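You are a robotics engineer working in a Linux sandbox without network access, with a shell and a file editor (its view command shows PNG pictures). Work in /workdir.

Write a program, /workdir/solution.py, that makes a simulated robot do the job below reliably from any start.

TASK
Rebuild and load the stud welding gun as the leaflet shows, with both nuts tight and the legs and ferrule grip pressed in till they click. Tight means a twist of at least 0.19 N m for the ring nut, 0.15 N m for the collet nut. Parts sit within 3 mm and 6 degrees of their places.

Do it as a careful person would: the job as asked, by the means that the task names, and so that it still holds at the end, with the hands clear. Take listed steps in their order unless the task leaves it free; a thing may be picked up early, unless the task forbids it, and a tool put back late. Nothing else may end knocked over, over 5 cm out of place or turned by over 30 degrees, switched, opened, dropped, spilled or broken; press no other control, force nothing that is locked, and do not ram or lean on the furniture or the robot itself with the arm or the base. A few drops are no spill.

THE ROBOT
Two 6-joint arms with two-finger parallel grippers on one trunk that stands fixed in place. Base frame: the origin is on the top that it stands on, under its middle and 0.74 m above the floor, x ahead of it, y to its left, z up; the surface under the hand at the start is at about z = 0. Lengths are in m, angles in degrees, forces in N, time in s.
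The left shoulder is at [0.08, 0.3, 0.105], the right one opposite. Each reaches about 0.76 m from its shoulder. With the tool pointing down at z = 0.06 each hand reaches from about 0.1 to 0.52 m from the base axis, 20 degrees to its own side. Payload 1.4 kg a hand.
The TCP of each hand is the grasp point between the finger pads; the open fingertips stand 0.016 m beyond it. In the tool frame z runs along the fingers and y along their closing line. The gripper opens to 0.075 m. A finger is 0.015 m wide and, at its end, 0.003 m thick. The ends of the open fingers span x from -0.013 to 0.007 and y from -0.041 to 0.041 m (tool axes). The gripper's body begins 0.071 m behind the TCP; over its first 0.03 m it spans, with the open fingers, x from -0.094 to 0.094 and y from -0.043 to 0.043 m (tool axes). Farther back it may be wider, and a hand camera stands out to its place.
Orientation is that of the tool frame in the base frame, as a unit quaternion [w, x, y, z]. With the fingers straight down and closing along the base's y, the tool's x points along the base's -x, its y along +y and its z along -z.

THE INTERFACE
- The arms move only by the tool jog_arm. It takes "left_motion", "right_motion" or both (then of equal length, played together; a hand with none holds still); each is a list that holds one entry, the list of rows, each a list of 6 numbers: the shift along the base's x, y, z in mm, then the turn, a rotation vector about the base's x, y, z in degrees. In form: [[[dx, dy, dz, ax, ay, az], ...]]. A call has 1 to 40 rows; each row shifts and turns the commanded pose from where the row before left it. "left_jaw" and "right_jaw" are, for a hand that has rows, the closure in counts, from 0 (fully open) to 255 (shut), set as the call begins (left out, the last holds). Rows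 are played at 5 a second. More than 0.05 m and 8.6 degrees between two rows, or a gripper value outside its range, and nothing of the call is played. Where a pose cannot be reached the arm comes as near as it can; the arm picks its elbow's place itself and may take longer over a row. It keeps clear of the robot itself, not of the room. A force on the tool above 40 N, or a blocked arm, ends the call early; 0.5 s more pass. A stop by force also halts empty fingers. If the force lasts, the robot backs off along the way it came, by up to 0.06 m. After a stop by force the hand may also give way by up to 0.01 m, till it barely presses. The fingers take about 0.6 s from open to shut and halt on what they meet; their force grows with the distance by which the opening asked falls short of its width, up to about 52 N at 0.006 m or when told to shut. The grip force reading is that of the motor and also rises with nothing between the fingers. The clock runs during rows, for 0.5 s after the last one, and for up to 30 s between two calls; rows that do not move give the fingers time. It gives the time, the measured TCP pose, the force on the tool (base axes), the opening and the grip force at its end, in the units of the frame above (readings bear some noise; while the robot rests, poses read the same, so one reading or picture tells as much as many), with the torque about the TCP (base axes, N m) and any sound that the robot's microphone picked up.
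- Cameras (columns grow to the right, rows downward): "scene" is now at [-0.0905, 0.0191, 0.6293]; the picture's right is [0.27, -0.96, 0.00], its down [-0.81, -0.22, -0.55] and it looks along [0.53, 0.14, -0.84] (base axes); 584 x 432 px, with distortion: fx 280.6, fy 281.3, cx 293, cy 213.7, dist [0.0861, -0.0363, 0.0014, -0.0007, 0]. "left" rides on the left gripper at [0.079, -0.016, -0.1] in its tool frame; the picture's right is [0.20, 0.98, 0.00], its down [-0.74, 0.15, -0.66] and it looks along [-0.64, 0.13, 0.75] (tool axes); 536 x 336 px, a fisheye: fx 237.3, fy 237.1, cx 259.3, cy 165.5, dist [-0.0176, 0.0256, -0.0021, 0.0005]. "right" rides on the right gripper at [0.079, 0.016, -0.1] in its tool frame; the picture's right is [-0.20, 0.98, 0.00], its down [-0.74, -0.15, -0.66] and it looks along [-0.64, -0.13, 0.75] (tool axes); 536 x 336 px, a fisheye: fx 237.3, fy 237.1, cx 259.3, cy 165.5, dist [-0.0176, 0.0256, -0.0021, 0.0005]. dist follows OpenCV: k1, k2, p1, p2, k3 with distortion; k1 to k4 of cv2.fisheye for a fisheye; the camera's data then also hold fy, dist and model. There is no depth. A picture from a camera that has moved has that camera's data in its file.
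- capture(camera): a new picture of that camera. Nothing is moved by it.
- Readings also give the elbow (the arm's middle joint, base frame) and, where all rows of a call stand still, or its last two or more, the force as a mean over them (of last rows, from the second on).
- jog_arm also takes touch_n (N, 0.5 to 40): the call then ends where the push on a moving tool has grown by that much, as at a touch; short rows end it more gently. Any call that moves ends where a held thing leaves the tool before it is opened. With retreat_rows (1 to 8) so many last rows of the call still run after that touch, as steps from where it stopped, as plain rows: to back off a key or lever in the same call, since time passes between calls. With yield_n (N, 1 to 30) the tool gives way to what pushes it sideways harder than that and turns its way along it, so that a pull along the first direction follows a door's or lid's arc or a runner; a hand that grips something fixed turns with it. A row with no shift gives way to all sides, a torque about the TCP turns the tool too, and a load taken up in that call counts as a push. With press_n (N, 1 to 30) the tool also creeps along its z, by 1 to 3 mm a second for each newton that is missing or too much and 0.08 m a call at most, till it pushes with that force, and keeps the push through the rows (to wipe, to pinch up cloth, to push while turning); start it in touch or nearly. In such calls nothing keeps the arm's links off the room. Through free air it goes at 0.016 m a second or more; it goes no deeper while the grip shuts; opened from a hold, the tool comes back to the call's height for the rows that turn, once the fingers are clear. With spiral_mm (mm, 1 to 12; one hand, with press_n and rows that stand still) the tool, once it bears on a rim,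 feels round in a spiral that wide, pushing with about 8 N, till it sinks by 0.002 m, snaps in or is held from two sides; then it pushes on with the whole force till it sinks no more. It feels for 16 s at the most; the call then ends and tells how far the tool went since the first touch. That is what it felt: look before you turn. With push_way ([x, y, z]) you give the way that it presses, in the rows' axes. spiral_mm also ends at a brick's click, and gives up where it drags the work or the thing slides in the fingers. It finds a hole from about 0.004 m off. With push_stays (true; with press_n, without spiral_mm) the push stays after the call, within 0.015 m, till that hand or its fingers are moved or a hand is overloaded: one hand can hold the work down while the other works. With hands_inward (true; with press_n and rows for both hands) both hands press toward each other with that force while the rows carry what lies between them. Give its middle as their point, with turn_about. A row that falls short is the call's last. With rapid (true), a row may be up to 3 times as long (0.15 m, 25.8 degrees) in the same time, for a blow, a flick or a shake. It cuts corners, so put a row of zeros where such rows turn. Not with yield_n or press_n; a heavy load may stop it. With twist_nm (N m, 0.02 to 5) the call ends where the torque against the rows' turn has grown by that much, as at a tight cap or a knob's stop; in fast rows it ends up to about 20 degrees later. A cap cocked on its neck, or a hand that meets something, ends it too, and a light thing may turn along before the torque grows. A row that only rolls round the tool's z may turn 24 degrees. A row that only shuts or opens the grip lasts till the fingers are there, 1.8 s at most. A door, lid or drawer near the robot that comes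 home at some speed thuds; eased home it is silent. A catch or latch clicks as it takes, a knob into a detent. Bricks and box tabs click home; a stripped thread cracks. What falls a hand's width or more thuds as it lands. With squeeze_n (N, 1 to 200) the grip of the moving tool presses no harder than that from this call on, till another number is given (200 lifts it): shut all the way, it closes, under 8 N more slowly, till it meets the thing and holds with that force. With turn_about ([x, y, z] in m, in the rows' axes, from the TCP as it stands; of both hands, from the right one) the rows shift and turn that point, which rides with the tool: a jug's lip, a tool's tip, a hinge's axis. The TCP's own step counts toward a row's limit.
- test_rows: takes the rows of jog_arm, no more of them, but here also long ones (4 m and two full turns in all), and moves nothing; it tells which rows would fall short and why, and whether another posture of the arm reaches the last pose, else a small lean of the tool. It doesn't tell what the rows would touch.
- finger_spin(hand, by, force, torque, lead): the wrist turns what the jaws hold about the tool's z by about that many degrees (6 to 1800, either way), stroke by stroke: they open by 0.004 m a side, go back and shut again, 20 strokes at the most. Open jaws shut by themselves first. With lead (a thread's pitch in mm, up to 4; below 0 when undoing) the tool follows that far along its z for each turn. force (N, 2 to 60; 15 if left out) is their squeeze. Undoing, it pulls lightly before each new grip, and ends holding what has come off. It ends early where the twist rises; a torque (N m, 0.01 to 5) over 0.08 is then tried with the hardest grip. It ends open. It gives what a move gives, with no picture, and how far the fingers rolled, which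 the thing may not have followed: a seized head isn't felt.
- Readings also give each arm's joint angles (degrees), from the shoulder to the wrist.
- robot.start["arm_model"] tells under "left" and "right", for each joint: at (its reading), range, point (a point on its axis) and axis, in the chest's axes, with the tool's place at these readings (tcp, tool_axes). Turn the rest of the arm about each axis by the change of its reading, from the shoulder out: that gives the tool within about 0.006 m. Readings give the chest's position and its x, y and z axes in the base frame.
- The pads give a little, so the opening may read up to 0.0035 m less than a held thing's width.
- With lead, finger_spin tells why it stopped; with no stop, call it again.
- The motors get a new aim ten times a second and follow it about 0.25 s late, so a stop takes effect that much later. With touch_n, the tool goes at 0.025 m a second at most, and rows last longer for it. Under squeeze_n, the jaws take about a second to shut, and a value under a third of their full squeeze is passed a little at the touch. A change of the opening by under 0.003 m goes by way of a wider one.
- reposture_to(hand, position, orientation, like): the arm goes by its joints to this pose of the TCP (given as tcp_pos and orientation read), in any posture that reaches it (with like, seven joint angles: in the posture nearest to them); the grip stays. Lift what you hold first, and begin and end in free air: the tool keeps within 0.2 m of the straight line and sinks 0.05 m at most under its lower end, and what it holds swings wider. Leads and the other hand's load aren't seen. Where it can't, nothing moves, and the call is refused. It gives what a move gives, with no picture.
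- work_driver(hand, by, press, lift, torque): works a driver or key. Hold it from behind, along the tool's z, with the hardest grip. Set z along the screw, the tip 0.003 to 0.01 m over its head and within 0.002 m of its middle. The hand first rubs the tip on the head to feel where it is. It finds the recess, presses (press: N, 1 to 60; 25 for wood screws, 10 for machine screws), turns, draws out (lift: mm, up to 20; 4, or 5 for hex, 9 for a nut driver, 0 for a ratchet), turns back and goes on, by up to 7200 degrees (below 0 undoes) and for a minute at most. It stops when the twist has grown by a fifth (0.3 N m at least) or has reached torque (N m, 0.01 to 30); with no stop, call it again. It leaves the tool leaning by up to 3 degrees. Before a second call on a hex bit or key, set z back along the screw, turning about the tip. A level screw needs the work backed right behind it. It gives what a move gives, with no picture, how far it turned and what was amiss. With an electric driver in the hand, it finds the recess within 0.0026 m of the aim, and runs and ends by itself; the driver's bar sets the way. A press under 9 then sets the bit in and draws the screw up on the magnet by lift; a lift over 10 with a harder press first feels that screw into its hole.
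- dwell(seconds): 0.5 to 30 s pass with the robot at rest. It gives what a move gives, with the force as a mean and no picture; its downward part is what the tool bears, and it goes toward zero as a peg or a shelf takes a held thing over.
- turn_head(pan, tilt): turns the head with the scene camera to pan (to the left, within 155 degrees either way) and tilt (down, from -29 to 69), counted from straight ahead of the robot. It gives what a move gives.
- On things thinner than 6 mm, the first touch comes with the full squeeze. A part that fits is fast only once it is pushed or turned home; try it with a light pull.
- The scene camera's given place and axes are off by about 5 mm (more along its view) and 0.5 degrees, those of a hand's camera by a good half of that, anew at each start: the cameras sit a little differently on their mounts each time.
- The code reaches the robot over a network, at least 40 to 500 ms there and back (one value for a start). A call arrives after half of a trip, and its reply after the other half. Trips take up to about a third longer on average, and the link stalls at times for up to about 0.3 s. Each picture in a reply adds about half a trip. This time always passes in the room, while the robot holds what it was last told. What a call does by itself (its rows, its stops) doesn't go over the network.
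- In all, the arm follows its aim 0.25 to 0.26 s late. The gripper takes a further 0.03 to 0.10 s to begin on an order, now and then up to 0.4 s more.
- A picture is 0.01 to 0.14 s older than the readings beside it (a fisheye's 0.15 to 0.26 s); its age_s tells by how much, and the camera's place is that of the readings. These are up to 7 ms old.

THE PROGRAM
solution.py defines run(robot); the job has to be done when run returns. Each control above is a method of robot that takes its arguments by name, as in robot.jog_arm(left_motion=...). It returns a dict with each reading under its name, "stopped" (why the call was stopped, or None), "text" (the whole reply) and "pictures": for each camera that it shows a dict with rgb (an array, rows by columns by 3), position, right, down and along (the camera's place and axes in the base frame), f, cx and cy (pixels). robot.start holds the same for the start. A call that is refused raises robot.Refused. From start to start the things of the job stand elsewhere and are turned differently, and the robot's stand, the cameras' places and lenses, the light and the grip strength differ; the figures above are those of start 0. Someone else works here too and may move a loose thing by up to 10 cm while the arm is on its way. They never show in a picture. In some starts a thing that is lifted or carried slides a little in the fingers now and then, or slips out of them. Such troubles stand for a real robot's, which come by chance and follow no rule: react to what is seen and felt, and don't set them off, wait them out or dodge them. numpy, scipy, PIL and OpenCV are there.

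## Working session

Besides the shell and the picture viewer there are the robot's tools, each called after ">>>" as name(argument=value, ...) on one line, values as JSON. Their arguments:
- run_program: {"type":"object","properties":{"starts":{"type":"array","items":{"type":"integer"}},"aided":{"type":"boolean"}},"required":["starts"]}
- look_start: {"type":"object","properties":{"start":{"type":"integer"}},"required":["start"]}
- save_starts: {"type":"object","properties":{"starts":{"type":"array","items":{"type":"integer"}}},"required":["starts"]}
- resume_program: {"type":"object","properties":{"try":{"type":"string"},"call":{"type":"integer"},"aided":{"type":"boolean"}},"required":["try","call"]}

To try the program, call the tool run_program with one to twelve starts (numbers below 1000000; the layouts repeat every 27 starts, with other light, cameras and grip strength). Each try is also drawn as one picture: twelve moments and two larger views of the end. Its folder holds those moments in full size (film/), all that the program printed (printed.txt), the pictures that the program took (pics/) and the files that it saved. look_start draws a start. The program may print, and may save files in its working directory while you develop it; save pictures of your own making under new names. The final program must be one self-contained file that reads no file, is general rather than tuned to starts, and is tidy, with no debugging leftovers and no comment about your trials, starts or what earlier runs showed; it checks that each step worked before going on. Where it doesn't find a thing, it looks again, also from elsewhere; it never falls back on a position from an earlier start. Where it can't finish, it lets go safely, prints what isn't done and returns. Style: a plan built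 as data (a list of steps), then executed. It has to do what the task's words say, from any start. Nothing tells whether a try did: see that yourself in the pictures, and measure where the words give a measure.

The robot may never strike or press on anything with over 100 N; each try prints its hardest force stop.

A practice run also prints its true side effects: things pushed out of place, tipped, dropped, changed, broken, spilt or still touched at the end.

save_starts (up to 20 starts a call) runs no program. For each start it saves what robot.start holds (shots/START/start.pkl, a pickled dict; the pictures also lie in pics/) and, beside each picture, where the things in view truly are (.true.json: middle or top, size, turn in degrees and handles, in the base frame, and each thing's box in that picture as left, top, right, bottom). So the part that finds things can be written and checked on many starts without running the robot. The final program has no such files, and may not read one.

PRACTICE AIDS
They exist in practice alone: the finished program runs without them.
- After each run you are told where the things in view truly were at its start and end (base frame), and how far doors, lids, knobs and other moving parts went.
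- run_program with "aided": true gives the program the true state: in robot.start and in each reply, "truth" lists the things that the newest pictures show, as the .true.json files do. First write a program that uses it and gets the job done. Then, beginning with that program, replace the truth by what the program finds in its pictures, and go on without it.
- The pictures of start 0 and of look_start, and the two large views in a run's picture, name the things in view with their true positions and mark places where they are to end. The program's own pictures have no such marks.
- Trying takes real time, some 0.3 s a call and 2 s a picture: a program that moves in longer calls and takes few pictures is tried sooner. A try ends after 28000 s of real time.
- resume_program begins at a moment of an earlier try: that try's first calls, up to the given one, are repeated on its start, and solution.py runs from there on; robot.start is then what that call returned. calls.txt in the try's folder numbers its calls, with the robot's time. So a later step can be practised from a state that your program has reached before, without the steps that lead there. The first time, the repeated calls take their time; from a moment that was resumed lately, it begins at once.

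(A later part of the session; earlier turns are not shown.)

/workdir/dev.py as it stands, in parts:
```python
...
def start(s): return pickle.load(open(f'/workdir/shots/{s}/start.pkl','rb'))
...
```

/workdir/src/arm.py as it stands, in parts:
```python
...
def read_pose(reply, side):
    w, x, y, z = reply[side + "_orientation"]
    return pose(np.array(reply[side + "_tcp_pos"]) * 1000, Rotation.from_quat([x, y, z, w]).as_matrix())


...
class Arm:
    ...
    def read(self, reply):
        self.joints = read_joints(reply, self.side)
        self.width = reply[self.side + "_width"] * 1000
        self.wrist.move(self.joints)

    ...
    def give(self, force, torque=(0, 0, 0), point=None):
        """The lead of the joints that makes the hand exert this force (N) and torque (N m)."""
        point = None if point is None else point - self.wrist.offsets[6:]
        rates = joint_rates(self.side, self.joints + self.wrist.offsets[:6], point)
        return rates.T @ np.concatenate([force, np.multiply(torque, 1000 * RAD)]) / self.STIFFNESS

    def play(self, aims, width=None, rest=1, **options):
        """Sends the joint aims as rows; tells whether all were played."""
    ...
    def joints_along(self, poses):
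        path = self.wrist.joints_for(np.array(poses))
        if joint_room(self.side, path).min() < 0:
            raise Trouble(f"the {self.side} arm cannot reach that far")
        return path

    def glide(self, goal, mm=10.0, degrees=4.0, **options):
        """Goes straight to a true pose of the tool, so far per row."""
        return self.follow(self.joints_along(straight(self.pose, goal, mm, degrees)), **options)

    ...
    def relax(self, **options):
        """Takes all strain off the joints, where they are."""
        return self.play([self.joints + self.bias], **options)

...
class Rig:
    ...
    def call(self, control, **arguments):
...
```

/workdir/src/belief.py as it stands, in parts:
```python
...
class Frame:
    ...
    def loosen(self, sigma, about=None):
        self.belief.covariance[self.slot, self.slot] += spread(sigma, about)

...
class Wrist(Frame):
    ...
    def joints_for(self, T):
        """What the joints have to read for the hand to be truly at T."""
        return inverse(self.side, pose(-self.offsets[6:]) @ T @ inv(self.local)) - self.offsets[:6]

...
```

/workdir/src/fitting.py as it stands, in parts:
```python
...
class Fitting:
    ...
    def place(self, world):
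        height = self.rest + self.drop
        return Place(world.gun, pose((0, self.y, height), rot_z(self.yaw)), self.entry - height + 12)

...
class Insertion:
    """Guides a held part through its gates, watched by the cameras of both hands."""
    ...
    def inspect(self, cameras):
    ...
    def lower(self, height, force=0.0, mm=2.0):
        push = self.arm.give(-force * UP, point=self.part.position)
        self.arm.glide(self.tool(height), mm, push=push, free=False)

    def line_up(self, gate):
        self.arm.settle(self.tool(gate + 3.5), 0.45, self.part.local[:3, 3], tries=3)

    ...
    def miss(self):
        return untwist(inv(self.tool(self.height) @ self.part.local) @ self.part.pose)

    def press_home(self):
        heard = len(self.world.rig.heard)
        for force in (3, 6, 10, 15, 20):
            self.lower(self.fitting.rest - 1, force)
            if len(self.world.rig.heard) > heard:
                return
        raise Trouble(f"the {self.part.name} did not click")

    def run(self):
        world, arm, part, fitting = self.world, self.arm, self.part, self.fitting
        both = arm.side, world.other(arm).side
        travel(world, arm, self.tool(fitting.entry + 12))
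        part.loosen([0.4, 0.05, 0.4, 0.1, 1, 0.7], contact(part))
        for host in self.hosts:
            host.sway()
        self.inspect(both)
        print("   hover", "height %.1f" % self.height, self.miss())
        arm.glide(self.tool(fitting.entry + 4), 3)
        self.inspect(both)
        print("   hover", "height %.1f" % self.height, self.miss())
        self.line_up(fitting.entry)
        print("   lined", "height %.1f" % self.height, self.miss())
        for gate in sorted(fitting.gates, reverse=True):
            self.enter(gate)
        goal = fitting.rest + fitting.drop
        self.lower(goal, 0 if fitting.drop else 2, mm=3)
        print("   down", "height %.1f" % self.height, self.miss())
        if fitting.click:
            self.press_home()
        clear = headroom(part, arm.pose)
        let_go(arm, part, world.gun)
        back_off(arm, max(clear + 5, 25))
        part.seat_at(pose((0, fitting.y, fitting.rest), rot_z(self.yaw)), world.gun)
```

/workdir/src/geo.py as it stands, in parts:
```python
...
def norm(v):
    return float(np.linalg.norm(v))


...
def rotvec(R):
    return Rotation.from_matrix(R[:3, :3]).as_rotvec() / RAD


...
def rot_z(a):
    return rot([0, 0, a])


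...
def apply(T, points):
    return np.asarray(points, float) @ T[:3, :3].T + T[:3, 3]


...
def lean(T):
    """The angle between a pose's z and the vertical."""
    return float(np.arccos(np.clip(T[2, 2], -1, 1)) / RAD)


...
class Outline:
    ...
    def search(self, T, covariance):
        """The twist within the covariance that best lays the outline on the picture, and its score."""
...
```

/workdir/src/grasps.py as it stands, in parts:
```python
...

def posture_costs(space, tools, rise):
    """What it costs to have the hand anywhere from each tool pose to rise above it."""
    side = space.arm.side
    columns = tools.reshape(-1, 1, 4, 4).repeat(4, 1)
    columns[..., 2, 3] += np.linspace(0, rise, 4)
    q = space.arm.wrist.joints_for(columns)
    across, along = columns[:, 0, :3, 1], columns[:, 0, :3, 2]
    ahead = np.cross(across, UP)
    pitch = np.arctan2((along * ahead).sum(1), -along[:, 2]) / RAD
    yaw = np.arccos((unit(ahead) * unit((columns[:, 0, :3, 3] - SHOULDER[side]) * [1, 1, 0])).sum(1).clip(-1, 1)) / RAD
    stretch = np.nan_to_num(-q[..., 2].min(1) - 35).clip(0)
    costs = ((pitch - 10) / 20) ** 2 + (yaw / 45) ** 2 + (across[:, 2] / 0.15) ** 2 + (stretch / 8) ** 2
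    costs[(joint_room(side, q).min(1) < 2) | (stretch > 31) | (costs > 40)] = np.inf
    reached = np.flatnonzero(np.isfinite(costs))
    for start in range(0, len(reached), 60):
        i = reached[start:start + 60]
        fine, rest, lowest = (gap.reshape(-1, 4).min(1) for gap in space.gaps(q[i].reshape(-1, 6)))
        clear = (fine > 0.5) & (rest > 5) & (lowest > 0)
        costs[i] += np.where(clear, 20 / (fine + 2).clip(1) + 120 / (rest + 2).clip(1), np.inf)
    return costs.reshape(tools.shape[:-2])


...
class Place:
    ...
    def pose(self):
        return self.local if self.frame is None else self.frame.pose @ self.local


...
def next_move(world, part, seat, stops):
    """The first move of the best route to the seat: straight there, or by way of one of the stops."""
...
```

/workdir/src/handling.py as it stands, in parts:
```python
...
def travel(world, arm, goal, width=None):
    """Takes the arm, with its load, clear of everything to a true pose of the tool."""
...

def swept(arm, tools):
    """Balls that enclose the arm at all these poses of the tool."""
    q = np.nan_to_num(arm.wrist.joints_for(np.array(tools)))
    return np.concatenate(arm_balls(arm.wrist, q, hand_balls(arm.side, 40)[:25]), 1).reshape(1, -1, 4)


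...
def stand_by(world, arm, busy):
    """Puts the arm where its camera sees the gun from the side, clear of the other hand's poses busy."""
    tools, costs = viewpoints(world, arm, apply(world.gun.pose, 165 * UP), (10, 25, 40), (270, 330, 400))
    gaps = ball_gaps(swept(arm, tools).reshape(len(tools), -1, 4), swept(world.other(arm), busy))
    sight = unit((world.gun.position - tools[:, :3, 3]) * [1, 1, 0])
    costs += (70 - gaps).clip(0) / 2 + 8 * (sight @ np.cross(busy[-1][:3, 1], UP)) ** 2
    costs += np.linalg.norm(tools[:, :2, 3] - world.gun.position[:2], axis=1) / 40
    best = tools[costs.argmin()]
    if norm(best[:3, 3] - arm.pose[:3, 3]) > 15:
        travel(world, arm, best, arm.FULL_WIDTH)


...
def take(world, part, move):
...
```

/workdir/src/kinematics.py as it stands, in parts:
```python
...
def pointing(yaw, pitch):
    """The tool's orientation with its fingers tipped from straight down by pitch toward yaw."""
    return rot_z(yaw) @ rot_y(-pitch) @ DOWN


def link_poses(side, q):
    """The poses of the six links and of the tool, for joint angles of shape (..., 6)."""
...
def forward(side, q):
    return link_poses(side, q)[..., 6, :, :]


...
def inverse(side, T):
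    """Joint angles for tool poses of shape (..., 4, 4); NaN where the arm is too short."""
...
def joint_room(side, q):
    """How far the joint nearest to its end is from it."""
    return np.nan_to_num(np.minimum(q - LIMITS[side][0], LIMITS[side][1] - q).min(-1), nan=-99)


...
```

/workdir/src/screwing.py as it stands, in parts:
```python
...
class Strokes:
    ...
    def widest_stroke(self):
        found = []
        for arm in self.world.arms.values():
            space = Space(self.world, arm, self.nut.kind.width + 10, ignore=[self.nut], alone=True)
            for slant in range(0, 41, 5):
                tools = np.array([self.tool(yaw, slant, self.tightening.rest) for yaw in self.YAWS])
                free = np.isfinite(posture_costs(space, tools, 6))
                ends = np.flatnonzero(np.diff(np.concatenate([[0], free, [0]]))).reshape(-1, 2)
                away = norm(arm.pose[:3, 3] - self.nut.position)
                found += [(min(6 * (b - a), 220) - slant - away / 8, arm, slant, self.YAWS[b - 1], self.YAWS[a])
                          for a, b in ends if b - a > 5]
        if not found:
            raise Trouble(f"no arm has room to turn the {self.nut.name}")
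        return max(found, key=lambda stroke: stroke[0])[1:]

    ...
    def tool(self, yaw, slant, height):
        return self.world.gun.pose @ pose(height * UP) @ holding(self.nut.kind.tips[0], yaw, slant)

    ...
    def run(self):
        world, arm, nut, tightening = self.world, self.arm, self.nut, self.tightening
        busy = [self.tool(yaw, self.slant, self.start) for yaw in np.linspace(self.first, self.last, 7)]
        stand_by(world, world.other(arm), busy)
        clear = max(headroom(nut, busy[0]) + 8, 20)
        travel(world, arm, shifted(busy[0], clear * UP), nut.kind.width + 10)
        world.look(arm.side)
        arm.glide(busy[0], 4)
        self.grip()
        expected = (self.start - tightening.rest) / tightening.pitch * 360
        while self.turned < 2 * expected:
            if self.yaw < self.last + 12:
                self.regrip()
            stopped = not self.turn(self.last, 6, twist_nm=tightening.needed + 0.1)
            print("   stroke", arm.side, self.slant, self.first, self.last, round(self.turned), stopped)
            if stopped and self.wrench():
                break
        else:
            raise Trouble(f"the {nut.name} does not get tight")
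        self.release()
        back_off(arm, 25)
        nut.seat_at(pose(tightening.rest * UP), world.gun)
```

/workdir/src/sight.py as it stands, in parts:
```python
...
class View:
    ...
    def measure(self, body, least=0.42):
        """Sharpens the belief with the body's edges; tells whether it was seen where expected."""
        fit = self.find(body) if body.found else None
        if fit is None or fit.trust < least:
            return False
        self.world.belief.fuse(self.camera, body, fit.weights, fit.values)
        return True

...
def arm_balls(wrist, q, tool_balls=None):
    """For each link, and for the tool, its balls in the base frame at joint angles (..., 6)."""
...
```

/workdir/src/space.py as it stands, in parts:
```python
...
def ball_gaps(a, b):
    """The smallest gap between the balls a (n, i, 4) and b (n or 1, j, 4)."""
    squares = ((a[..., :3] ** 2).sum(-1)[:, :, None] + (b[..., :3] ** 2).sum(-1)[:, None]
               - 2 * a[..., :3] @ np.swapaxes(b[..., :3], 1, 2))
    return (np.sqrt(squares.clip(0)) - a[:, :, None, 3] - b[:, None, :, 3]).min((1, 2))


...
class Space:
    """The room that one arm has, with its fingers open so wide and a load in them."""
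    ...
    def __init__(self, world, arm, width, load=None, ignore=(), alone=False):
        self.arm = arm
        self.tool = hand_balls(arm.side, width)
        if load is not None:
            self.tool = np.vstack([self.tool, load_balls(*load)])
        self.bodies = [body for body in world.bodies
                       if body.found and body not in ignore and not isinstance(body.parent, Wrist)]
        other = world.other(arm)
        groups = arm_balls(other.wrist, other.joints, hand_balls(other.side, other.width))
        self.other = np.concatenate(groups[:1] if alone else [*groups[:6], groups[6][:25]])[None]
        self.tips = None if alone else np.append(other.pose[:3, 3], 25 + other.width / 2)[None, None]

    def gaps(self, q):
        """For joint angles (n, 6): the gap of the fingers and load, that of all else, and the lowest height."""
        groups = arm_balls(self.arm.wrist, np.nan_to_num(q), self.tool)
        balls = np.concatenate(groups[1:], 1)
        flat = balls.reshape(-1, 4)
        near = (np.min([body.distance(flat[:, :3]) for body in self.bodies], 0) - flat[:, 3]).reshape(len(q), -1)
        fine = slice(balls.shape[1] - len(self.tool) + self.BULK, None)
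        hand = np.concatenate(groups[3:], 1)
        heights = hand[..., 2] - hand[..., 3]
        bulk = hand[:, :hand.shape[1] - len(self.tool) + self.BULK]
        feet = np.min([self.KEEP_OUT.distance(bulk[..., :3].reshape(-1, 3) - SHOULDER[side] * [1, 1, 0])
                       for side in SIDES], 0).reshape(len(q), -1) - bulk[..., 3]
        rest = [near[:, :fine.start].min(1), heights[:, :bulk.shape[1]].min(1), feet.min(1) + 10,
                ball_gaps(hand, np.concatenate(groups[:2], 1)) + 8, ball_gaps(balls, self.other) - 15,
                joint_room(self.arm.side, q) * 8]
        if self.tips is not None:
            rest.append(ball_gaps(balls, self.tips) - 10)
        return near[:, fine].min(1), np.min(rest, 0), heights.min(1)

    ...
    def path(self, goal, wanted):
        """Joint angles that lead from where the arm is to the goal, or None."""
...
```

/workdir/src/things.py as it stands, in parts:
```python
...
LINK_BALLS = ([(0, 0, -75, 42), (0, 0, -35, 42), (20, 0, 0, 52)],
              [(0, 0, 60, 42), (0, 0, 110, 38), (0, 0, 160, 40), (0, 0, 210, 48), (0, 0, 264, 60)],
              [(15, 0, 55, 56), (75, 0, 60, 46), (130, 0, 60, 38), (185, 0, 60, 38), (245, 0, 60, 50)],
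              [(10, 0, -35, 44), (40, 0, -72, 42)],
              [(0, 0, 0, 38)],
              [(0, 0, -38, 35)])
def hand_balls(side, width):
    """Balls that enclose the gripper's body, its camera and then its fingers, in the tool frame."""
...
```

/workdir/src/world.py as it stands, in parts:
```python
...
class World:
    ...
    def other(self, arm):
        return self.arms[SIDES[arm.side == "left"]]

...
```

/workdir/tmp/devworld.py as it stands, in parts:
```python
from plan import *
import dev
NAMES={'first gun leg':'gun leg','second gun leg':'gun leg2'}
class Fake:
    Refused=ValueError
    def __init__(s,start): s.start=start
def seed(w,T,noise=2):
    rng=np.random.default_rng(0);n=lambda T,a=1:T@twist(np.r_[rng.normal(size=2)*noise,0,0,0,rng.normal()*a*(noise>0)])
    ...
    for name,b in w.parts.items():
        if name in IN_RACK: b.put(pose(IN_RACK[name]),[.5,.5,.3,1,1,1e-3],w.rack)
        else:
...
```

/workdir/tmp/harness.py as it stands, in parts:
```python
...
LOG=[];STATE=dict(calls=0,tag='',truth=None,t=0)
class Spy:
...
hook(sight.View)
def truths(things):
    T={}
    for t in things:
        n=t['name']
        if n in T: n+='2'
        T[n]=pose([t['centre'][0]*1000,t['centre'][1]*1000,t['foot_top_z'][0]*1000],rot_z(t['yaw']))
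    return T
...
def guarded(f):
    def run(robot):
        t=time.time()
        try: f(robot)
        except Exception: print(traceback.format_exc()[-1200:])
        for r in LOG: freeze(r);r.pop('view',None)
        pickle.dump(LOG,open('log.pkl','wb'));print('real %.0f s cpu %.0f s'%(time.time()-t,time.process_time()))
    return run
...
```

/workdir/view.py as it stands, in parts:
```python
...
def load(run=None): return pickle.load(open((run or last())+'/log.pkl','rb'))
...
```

```bash
cd /workdir; grep -v "hover\|lined" runs/024_start1/printed.txt | cut -c1-200 | head -90; ls -la --time-style=full-iso runs/024_start*/printed.txt runs/024_start*/film.png
```

```text
>> plunge spring t 0 call 0
   gate 125 0 height 118.4 [ 1.12 -0.07 -0.   -0.37 -0.09 -0.01]
   down height 115.0 [ 0.37 -0.72 -0.   -0.05  0.03  0.15]
  told [([0.33, 0.001, 0.101], [0.09, 0.112], 0, 158.0)]
>> gun piston t 36.6 call 23
   gate 125 0 height 122.4 [-0.58  0.53  0.    0.22 -0.12  0.02]
   down height 111.0 [-0.18 -0.82  0.   -0.12  0.2  -0.07]
  told [([0.33, 0.0, 0.141], [0.112, 0.17], 0, -90.0)]
>> ring nut t 77.8 call 50
   gate 170 0 height 164.3 [-0.27  0.74  0.    0.57  0.02 -0.01]
   gate 159 0 height 153.9 [-0.68 -0.05  0.    0.53 -0.01 -0.15]
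   gate 125 0 height 120.2 [-1.28  0.05  0.    0.26 -0.2  -0.18]
   down height 118.7 [-0.4   0.1   0.    0.13  0.02 -0.14]
  told [([0.33, 0.0, 0.128], [0.12, 0.136], 0, 61.0)]
>> ring nut t 125.0 call 80
TROUBLE the left arm cannot reach that far
  told [([0.33, 0.0, 0.128], [0.12, 0.136], 0, 61.0)]
>> dust bellows t 127.7 call 84
TROUBLE the dust bellows cannot be brought to its place as it is held
  told [([0.239, 0.337, 0.011], [0.0, 0.021], 0, 68.0)]
>> stud collet t 156.4 call 102
   gate 170 0 height 168.7 [-2.24 -2.01  0.   -0.47  0.63 -0.19]
   stuck height 168.6 [-2.41 -1.68  0.   -0.28  0.64 -0.34]
   gate 170 1 height 169.0 [-1.45 -1.98  0.   -0.59  0.07 -0.13]
   stuck height 168.8 [-0.73 -1.73  0.   -0.41 -0.1   0.01]
   gate 170 2 height 164.6 [-0.04  0.13  0.    0.17 -0.28  0.12]
   down height 153.4 [ 1.64  0.68  0.    0.53 -0.21  0.13]
  told [([0.33, 0.0, 0.173], [0.154, 0.192], 0, 57.0)]
>> collet nut t 217.2 call 142
   gate 192 0 height 187.1 [-0.33 -1.34  0.   -0.03  0.26 -0.1 ]
   gate 179 0 height 175.7 [ 0.94 -1.69  0.   -0.11  0.04  0.08]
   gate 170 0 height 164.7 [ 0.01 -1.5   0.    0.22  0.16  0.13]
   down height 160.1 [ 0.4  -1.39  0.   -0.27  0.33 -0.02]
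  told [([0.33, 0.0, 0.169], [0.161, 0.177], 0, -52.0)]
>> collet nut t 266.3 call 174
   stroke right 40 114 -24 138 False
   stroke right 40 114 -24 275 False
   stroke right 40 114 -24 413 False
   stroke right 40 114 -24 551 False
   stroke right 40 114 -24 688 False
   stroke right 40 114 -24 826 False
   stroke right 40 114 -24 963 False
  ! 227 pictures stopped in row 20 (right hand): the torque grew by the amount asked; the commanded pose is now the measured one {}
   stroke right 40 114 -24 1078 True
   nudge 1082 0.3
   nudge 1086 0.3
   nudge 1090 0.23
   nudge 1094 0.32
   nudge 1097 0.6
  told [([0.33, 0.0, 0.166], [0.158, 0.174], 0, -54.0)]
>> long weld stud t 408.7 call 236
   gate 192 0 height 186.2 [ 0.02 -0.23  0.    0.08  0.21  0.04]
   down height 172.5 [-0.84  0.07  0.   -0.04  0.1   0.14]
  told [([0.329, -0.001, 0.198], [0.173, 0.223], 0, -10.0)]
>> first gun leg t 447.9 call 262
   gate 114 0 height 105.2 [ 0.07  0.27  0.   -0.28  0.24  0.24]
  ! 283 pictures  {'heard': 'snap'}
   down height 90.1 [ 0.5  -0.08  0.   -0.03  0.08  0.12]
TROUBLE the first gun leg did not click
  told [([0.33, 0.046, 0.149], [0.09, 0.208], 0, -70.0), ([0.38, -0.345, 0.063], [0.004, 0.122], 0, -90.0)]
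>> second gun leg t 501.1 call 294
  ! 295 pictures  {'left hand out of reach, approached as far as the arm can': 'row 4 (row 4: the arm would meet the other arm; short by 0.003 m and 0.0 degrees)'}
TROUBLE the left arm was stopped on its way
  told [([0.33, 0.046, 0.149], [0.09, 0.208], 0, -70.0), ([0.38, -0.345, 0.063], [0.004, 0.122], 0, -90.0)]
>> foot plate t 503.5 call 298
TROUBLE the left arm cannot reach that far
  told [([0.154, -0.064, 0.006], [0.0, 0.011], 0, -113.0)]
>> ferrule grip t 534.0 call 319
   gate 223 0 height 217.4 [-0.82  0.2   0.    0.23 -0.07 -0.14]
   gate 213 0 height 212.8 [-1.14 -2.46  0.   -1.09  0.07  0.42]
   stuck height 212.1 [-0.02 -2.14  0.   -1.72  0.53  0.34]
   gate 213 1 height 210.3 [ 1.71 -0.05  0.   -0.23 -0.19  0.16]
   gate 205 0 height 203.4 [ 0.04  0.26  0.   -0.32 -0.1  -0.1 ]
   stuck height 203.0 [ 0.9   0.05  0.   -0.25 -0.09  0.08]
   gate 205 1 height 201.0 [-0.17 -0.05  0.   -0.33 -0.03  0.06]
   down height 188.9 [ 0.99  5.12  0.    1.64 -0.06  0.33]
TROUBLE the ferrule grip did not click
  ! 369 pictures  {'heard': 'thud'}
  told [([0.118, -0.111, 0.014], [-0.008, 0.035], 73, 142.0)]
>> ceramic ferrule t 635.7 call 371
   gate 223 0 height 221.5 [-1.98 -3.14  0.   -0.87  0.48 -0.07]
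   stuck height 221.4 [-2.81 -2.55  0.   -0.93  0.52 -0.02]
   gate 223 1 height 220.9 [-0.73 -3.47  0.   -0.49  0.25  0.19]
   gate 214.5 0 height 212.7 [ 1.66  1.22  0.   -0.43  0.22  0.4 ]
   stuck height 212.1 [2.87 2.61 0.   0.16 0.06 0.08]
   gate 214.5 1 height 210.9 [ 0.2   0.35  0.   -0.33  0.1  -0.07]
   down height 208.5 [-0.27 -0.44  0.   -0.08  0.15 -0.06]
  ! 413 pictures  {'heard': 'thud'}
  told [([0.137, -0.091, 0.017], [0.009, 0.025], 1, 160.0)]
real 466 s cpu 21 s
-rw-r--r-- 1 agent agent 1580565 1970-01-01 00:00:00.000000000 +0000 runs/024_start1/film.png
-rw-r--r-- 1 agent agent    6371 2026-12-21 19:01:31.261595968 +0000 runs/024_start1/printed.txt
-rw-r--r-- 1 agent agent 1234315 1970-01-01 00:00:00.000000000 +0000 runs/024_start16/film.png
-rw-r--r-- 1 agent agent    1526 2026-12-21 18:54:04.699405864 +0000 runs/024_start16/printed.txt
-rw-r--r-- 1 agent agent 1425062 1970-01-01 00:00:00.000000000 +0000 runs/024_start6/film.png
-rw-r--r-- 1 agent agent    1598 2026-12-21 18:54:33.485614730 +0000 runs/024_start6/printed.txt
```

```bash
cd /workdir; cat tmp/selfc.py; ls runs/0{07,08,09,10}*; grep -h "would" runs/0{07,08,09,10}*/printed.txt | cut -c1-400 | head -8; grep -A7 ">> stud collet" runs/024_start1/printed.txt
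```

```text
from things import *
import pickle,re,collections
np.set_printoptions(precision=0,suppress=True,linewidth=170)
out,qr=pickle.load(open('runs/010_start0/self.pkl','rb'))
def balls(side,q):
    P=link_poses(side,q);B=[np.array(b,float) for b in LINK_BALLS]+[hand_balls(side,75)]
    return [np.c_[apply(P[i],b[:,:3]),b[:,3]] for i,b in enumerate(B)]
def gap(a,b): return (np.linalg.norm(a[:,None,:3]-b[:,:3],axis=2)-a[:,None,3]-b[:,3]).min()
O=np.concatenate(balls('right',qr));rows=[]
print(collections.Counter(re.sub(r'[-\d.]+','',t.split(';')[0]) for a,t in out))
for i,(a,t) in enumerate(out):
    B=balls('left',a);H=np.concatenate(B[3:]);own=np.concatenate(B[:2]);A=np.concatenate(B[1:])
    mast=min((s.distance(A[:,:3])-A[:,3]).min() for s in MAST)
    rows.append((i%5,'every' in t,gap(B[6][:6],own),gap(B[6][6:9],own),gap(B[6][9:],own),mast,gap(A,O),gap(B[6][6:9],B[2]),*forward('left',a)[:3,3]))
R=np.array(rows);R=R[np.array(['body' in t or 'every' in t or 'other arm' in t for a,t in out])]
for name,c,oth in (('own',[2,3,4],[5,6]),('mast',[5],[2,3,4,6]),('other',[6],[2,3,4,5])):
    m=R[:,oth].min(1)>45;g=R[m][:,c].min(1);ok=R[m,1]>0
    print(name,'bad, largest gaps',np.sort(g[~ok])[::-1][:25],'\n  ok, smallest gaps',np.sort(g[ok])[:25])
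bad=R[R[:,1]==0];print(bad[np.argsort(-bad[:,2:7].min(1))[:15]])
runs/007_start4:
calls.txt
film
film.png
pics
printed.txt
solution.py

runs/008_start0:
calls.txt
film
film.png
pics
printed.txt
solution.py

runs/009_start0:
calls.txt
film
film.png
log.pkl
pics
printed.txt
solution.py

runs/010_start0:
calls.txt
film
film.png
pics
printed.txt
self.pkl
solution.py
[-89.5574  29.2235  -2.2803 -47.3684   9.2982  23.4548] left hand would fall short: row 3 (row 3: the arm would meet the robot's body; short by 0.01 m and 1.0 degrees; another posture of the arm reaches the last pose)
[ -6.2153 -57.3186  72.1053 -49.2185  -1.8289  -2.6655] left hand would fall short: row 3 (row 3: the arm would meet the robot's body; short by 0.096 m and 4.0 degrees; no clear posture reaches the last pose from here)
>> stud collet t 156.4 call 102
   hover height 175.9 [-0.6   6.16  0.    2.9  -1.16 -0.13]
   hover height 170.1 [-3.07  2.48  0.    0.99 -0.35 -0.63]
   lined height 174.9 [ 1.    0.77  0.   -0.03 -0.26 -0.01]
   gate 170 0 height 168.7 [-2.24 -2.01  0.   -0.47  0.63 -0.19]
   stuck height 168.6 [-2.41 -1.68  0.   -0.28  0.64 -0.34]
   gate 170 1 height 169.0 [-1.45 -1.98  0.   -0.59  0.07 -0.13]
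   stuck height 168.8 [-0.73 -1.73  0.   -0.41 -0.1   0.01]
```

```bash
cd /workdir; cat > solution.py <<'E'
import sys
sys.path[:0]=['/workdir/tmp']
from harness import *
import re
def layout(robot):
    T=truths(robot.start['truth']);L=pickle.load(open('/workdir/tmp/layouts.pkl','rb'))
    return min(L.values(),key=lambda l:sum(norm(l[k][:2,3]-T[k][:2,3]) for k in T if k in l and 'leg' not in k))
@guarded
def run(robot):
    w=World(Spy(robot));seed(w,layout(robot));L,R=w.arms['left'],w.arms['right'];rng=np.random.default_rng(0);out=[]
    travel(w,L,pose((230,380,200),pointing(20,20)))
    for p,yaw,pitch in (((300,-30,200),50,35),((200,0,120),70,10),((380,-20,230),10,40),((230,-40,200),110,25)):
        travel(w,R,pose(p,pointing(yaw,pitch)))
        q0=L.aim
        for k in range(110):
            T=pose(np.array(p)+rng.normal(size=3)*[110,50,60]+[0,30,0],pointing(rng.uniform(-140,40),rng.uniform(0,45)));q=inverse('left',T)
            if joint_room('left',q)<3 or T[2,3]<40: continue
            qs=[q0]+[q0+(q-q0)*t for t in np.linspace(.3,1,40)];G=[forward('left',x) for x in qs]
            rows=[[*map(float,b[:3,3]-a[:3,3]),*map(float,rotvec(b[:3,:3]@a[:3,:3].T))] for a,b in zip(G,G[1:])]
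            t=robot.test_rows(left_motion=[rows])['text'];out.append((np.array(qs[1:]),R.joints,R.aim,t))
        print(t)
    pickle.dump(out,open('self.pkl','wb'))
E
```

```text
(no output)
```

>>> run_program(starts=[1], aided=true)

```text
start 1: the program ran to its end; ended at 96 s after 217 calls; force stops 0; side effects: none; picture: runs/025_start1/film.png
truly, at the start (base frame, m): plunge spring middle [0.352, 0.196, 0.011], turned -159.0 degrees; gun piston middle [0.43, 0.287, 0.029], turned -28.0 degrees; dust bellows middle [0.241, 0.336, 0.011], turned 68.0 degrees; stud collet middle [0.418, 0.124, 0.019], turned 62.0 degrees; long weld stud middle [0.38, -0.245, 0.029], turned -90.0 degrees; foot plate middle [0.155, -0.067, 0.006], turned -107.0 degrees; ceramic ferrule middle [0.522, -0.233, 0.008], turned 116.0 degrees; ring nut middle [0.158, 0.154, 0.008], turned 108.0 degrees; collet nut middle [0.224, 0.183, 0.008], turned -36.0 degrees; gun leg middle [0.38, -0.295, 0.063], turned -90.0 degrees; gun leg middle [0.38, -0.345, 0.063], turned -90.0 degrees; ferrule grip middle [0.293, -0.1, 0.01], turned -161.0 degrees; leaflet middle [0.606, 0.314, 0.133], turned -76.0 degrees
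truly, at the end (base frame, m): plunge spring middle [0.352, 0.196, 0.011], turned -159.0 degrees; gun piston middle [0.43, 0.287, 0.029], turned -28.0 degrees; dust bellows middle [0.241, 0.336, 0.011], turned 68.0 degrees; stud collet middle [0.418, 0.124, 0.019], turned 62.0 degrees; long weld stud middle [0.38, -0.245, 0.029], turned -90.0 degrees; foot plate middle [0.155, -0.067, 0.006], turned -107.0 degrees; ring nut middle [0.158, 0.154, 0.008], turned 108.0 degrees; collet nut middle [0.224, 0.183, 0.008], turned -36.0 degrees; gun leg middle [0.38, -0.295, 0.063], turned -90.0 degrees; gun leg middle [0.38, -0.345, 0.063], turned -90.0 degrees; ferrule grip middle [0.293, -0.1, 0.01], turned -161.0 degrees; leaflet middle [0.606, 0.314, 0.133], turned -76.0 degrees
left hand would fall short: row 38, 39, 40 (row 38: the arm would meet the other arm; short by 0.01 m and 0.0 degrees; no clear posture reaches the last pose from here; it does with the tool turned by [-14.0, -4.0, -4.0] degrees about the base axes)
left hand would fall short: row 21, 22, 23, 24, 25, 26, 27, 28, 29, 30, 31, 32, 33, 34, 35, 36, 37, 38, 39, 40 (row 21: the arm would meet the other arm; short by 0.008 m and 1.0 degrees; no clear posture reaches the last pose from here; it does with the tool turned by [-8.0, -13.0, 0.0] degrees about the base axes)
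left hand would fall short: row 40 (row 40: the arm would meet the other arm; short by 0.006 m and 1.0 degrees; no clear posture reaches the last pose from here; it does with the tool turned by [-7.0, 11.0, -7.0] degrees about the base axes)
every row is in reach
real 77 s cpu 2 s
```

```bash
cd /workdir; cat > tmp/selfc2.py <<'E'
from things import *
import pickle,re,collections
np.set_printoptions(precision=0,suppress=True,linewidth=170)
out=pickle.load(open('runs/025_start1/self.pkl','rb'))
def balls(side,q):
    P=link_poses(side,q);B=[np.array(b,float) for b in LINK_BALLS]+[hand_balls(side,75)]
    B=[np.c_[apply(P[i],b[:,:3]),b[:,3]] for i,b in enumerate(B)]
    return dict(upper=np.concatenate(B[:2]),fore=B[2],wrist=np.concatenate(B[3:6]),body=B[6][:6],cam=B[6][6:9],fing=B[6][9:])
def gap(a,b): return (np.linalg.norm(a[:,None,:3]-b[:,:3],axis=2)-a[:,None,3]-b[:,3]).min()
res=collections.defaultdict(list)
for qs,qr,ar,t in out:
    m=re.search(r'\(row (\d+): the arm would meet the other',t);O=balls('right',qr)
    if m and int(m[1])>1:
        B=balls('left',qs[int(m[1])-2]);g={(a,b):gap(B[a],O[b]) for a in B for b in O};k=min(g,key=g.get);res[tuple(sorted(k))].append(g[k])
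for k,v in res.items(): print(k,np.sort(v))
E
./py tmp/selfc2.py
```

```text
('body', 'fing') [-28. -26. -22. -21. -18. -15. -15. -12. -11. -11. -10.  -9.  -9.  -9.  -9.  -8.  -6.  -5.  -4.  -3.  -2.  -2.  -0.   2.   3.   4.   4.   4.   5.   5.   6.   7.   7.
   8.  13.  13.  17.  17.  21.  30.]
('body', 'body') [-47. -25. -24. -23. -23. -18. -17. -16. -15. -14. -14. -13. -10.  -6.  -5.  -5.  -3.   1.   1.   3.   5.   7.   7.   9.  11.  14.  15.  16.  17.]
('body', 'wrist') [-8. -7. -4. -4. -3. -2.  4.  7.  7. 10. 11. 12. 13. 14. 15. 16. 19. 20. 26. 27. 27. 41. 43.]
('fing', 'fing') [-19. -18. -15. -14. -11.  -7.  -6.  -5.   3.   5.   6.   8.   8.  10.  10.  10.]
('cam', 'fing') [-19. -14.  -9.  -8.  -4.  -4.  -0.   9.  24.]
('fing', 'wrist') [23. 24. 25. 34. 42. 43.]
('wrist', 'wrist') [ 3.  4.  5.  6.  6.  8.  9. 10. 11. 11. 12. 12. 14. 16. 16. 16. 17. 17. 29. 31.]
('cam', 'wrist') [ 2.  9. 19. 25.]
('body', 'cam') [-36. -32. -31. -21. -16. -13. -11.  -9.   1.   4.   8.   9.  11.]
('fore', 'wrist') [17. 20.]
```

```bash
cd /workdir; python3 - <<'E'
def sub(p,*pairs):
    p='/workdir/'+p;s=open(p).read()
    for a,b in pairs:
        assert a in s,(p,a);s=s.replace(a,b)
    open(p,'w').write(s)
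sub('src/space.py',("ball_gaps(balls, self.other) - 15","ball_gaps(balls, self.other) - (15 if self.tips is None else 42)"),("ball_gaps(balls, self.tips) - 10","ball_gaps(balls, self.tips) - 25"))
sub('src/grasps.py',("def posture_costs(space, tools, rise):","def posture_costs(space, tools, rise, spare=1):"),
("""    costs = ((pitch - 10) / 20) ** 2 + (yaw / 45) ** 2 + (across[:, 2] / 0.15) ** 2 + (stretch / 8) ** 2
    costs[(joint_room(side, q).min(1) < 2) | (stretch > 31) | (costs > 40)] = np.inf
""","""    room = joint_room(side, q).min(1)
    costs = (((pitch - 10) / 20) ** 2 + (yaw / 45) ** 2 + (across[:, 2] / 0.15) ** 2 + (stretch / 8) ** 2
             + ((9 - room).clip(0) / 2.2) ** 2)
    costs[(room < spare) | (stretch > 31) | (costs > 45)] = np.inf
"""))
sub('src/handling.py',('''def swept(arm, tools):
    """Balls that enclose the arm at all these poses of the tool."""
    q = np.nan_to_num(arm.wrist.joints_for(np.array(tools)))
    return np.concatenate(arm_balls(arm.wrist, q, hand_balls(arm.side, 40)[:25]), 1).reshape(1, -1, 4)
''','''def outline_balls(arm, q):
    """For joint angles (n, 6) the balls that enclose the arm down to its fingertips."""
    hand = np.vstack([hand_balls(arm.side, 40)[:Space.BULK], (-10, 0, -40, 45), (0, 0, -5, 35)])
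    return np.concatenate(arm_balls(arm.wrist, np.nan_to_num(q), hand), 1)
'''),('''    gaps = ball_gaps(swept(arm, tools).reshape(len(tools), -1, 4), swept(world.other(arm), busy))
''','''    other = world.other(arm)
    stops = other.wrist.joints_for(np.array(busy))
    way = np.concatenate([np.linspace(a, b, 4) for a, b in zip([other.joints, *stops], stops)])[1:]
    gaps = ball_gaps(outline_balls(arm, arm.wrist.joints_for(tools)), outline_balls(other, way).reshape(1, -1, 4))
'''),("(70 - gaps)","(85 - gaps)"))
sub('src/screwing.py',("posture_costs(space, tools, 6)","posture_costs(space, tools, 6, spare=3)"),("self.start) for yaw in np.linspace(self.first, self.last, 7)]","self.start) for yaw in np.linspace(self.first, self.last, 4)]"))
sub('src/fitting.py',("self.entry - height + 12)","self.entry - height + 14)"),("self.tool(fitting.entry + 12))","self.tool(fitting.entry + 16))"),("self.tool(fitting.entry + 4), 3)","self.tool(fitting.entry + 6), 3)"),
("        heard = len(self.world.rig.heard)\n        for force in (3, 6, 10, 15, 20):\n            self.lower(self.fitting.rest - 1, force)\n            if len(self.world.rig.heard) > heard:\n                return\n",
"        for force in (4, 7, 11, 15, 20, None):\n            if \"snap\" in self.world.rig.heard:\n                return\n            if force:\n                self.lower(self.fitting.rest - 1, force)\n"),
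("        part.loosen([0.4, 0.05","        world.rig.heard.clear()\n        part.loosen([0.4, 0.05"))
sub('tmp/harness.py',("def truths(things):","""MOVES=[]
_follow=Arm.follow
def follow(s,path,push=0,free=True,**o):
    q0,a0,path=s.joints,s.aim,np.array(path);b,f=s.bias.copy(),s.friction.copy();r=_follow(s,path,push,free,**o)
    MOVES.append(dict(side=s.side,q0=q0,a0=a0,path=path,q1=s.joints,a1=s.aim,push=push,free=free,done=r,bias=b,friction=f,tag=STATE['tag'],call=STATE['calls'],width=s.width));return r
Arm.follow=follow
def layout(robot):
    T=truths(robot.start['truth']);L=pickle.load(open('/workdir/tmp/layouts.pkl','rb'))
    return min(L.values(),key=lambda l:sum(norm(l[k][:2,3]-T[k][:2,3]) for k in T if k in l and 'leg' not in k))
def seeded(robot):
    w=World(Spy(robot));seed(w,layout(robot))
    for v in w.first_views.values():
        for b in (w.gun,w.rack): v.measure(b)
    return w
def truths(things):"""),("        pickle.dump(LOG,","        pickle.dump(MOVES,open('moves.pkl','wb'));pickle.dump(LOG,"))
E
cat > solution.py <<'E'
import sys
sys.path[:0]=['/workdir/tmp']
from harness import *
def wiggle(I,gate,force,side,turns=2,per=6):
    arm=I.arm;q=arm.joints_along([I.tool(gate-1)])[0];p=I.part.position;n=turns*per
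    aims=[q+arm.bias+arm.give([side*(i+2)/(n+1)*np.cos(2*np.pi*i/per),side*(i+2)/(n+1)*np.sin(2*np.pi*i/per),-force],point=p) for i in range(n)]+[q+arm.bias+arm.give([0,0,-force],point=p)]
    arm.play(aims)
@guarded
def run(robot):
    w=seeded(robot);step=PLAN[10];part=w.parts[step.name]
    move=next_move(w,part,step.place(w),lambda:[]);stand_by(w,w.other(move.arm),[move.tool,move.end]);take(w,part,move);print(move.arm.side,lean(inv(pose(R=DOWN))@move.tool))
    I=Insertion(w,part,step);arm=I.arm;both=arm.side,w.other(arm).side;g=114
    travel(w,arm,I.tool(g+16));I.inspect(both);arm.glide(I.tool(g+6),3);I.inspect(both)
    k=0
    for mode in ('none','w2/1.5','w2/3','w4/3','spiral'):
      for off in (0.8,1.5,2.5,3.5) if mode!='none' else (0,0.5,0.5,0.8,0.8,1.2,1.2):
        k+=1;aside=rot_z(k*137)@[off,0,0];tool=Insertion.tool.__get__(I);I.tool=lambda h,a=0:tool(h,aside)
        I.line_up(g);m0=I.miss()[:2]+(rot_z(-I.yaw)@aside)[:2];I.lower(g-3);h1=I.height;m1=I.miss()[:2]+(rot_z(-I.yaw)@aside)[:2];t=STATE['t']
        if I.height>g-1.5 and mode!='none':
            if mode=='spiral':
                r=w.rig.call('jog_arm',**{arm.side+'_motion':[[[0.]*6]*3]},press_n=3,spiral_mm=5,push_way=[0,0,-1]);arm.command=read_pose(r,arm.side)
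            else: wiggle(I,g,*map(float,mode[1:].split('/')))
        print(mode,off,'before',m0,'%.1f'%norm(m0),'h %.1f'%h1,m1,'%.1f'%norm(m1),'-> h %.1f'%I.height,I.miss()[:2]+(rot_z(-I.yaw)@aside)[:2],'t %.1f'%(STATE['t']-t))
        del I.tool
        if I.height<95: return
        arm.relax();I.lower(g+6,mm=3);I.inspect(both[:1])
E
```

```text
(no output)
```

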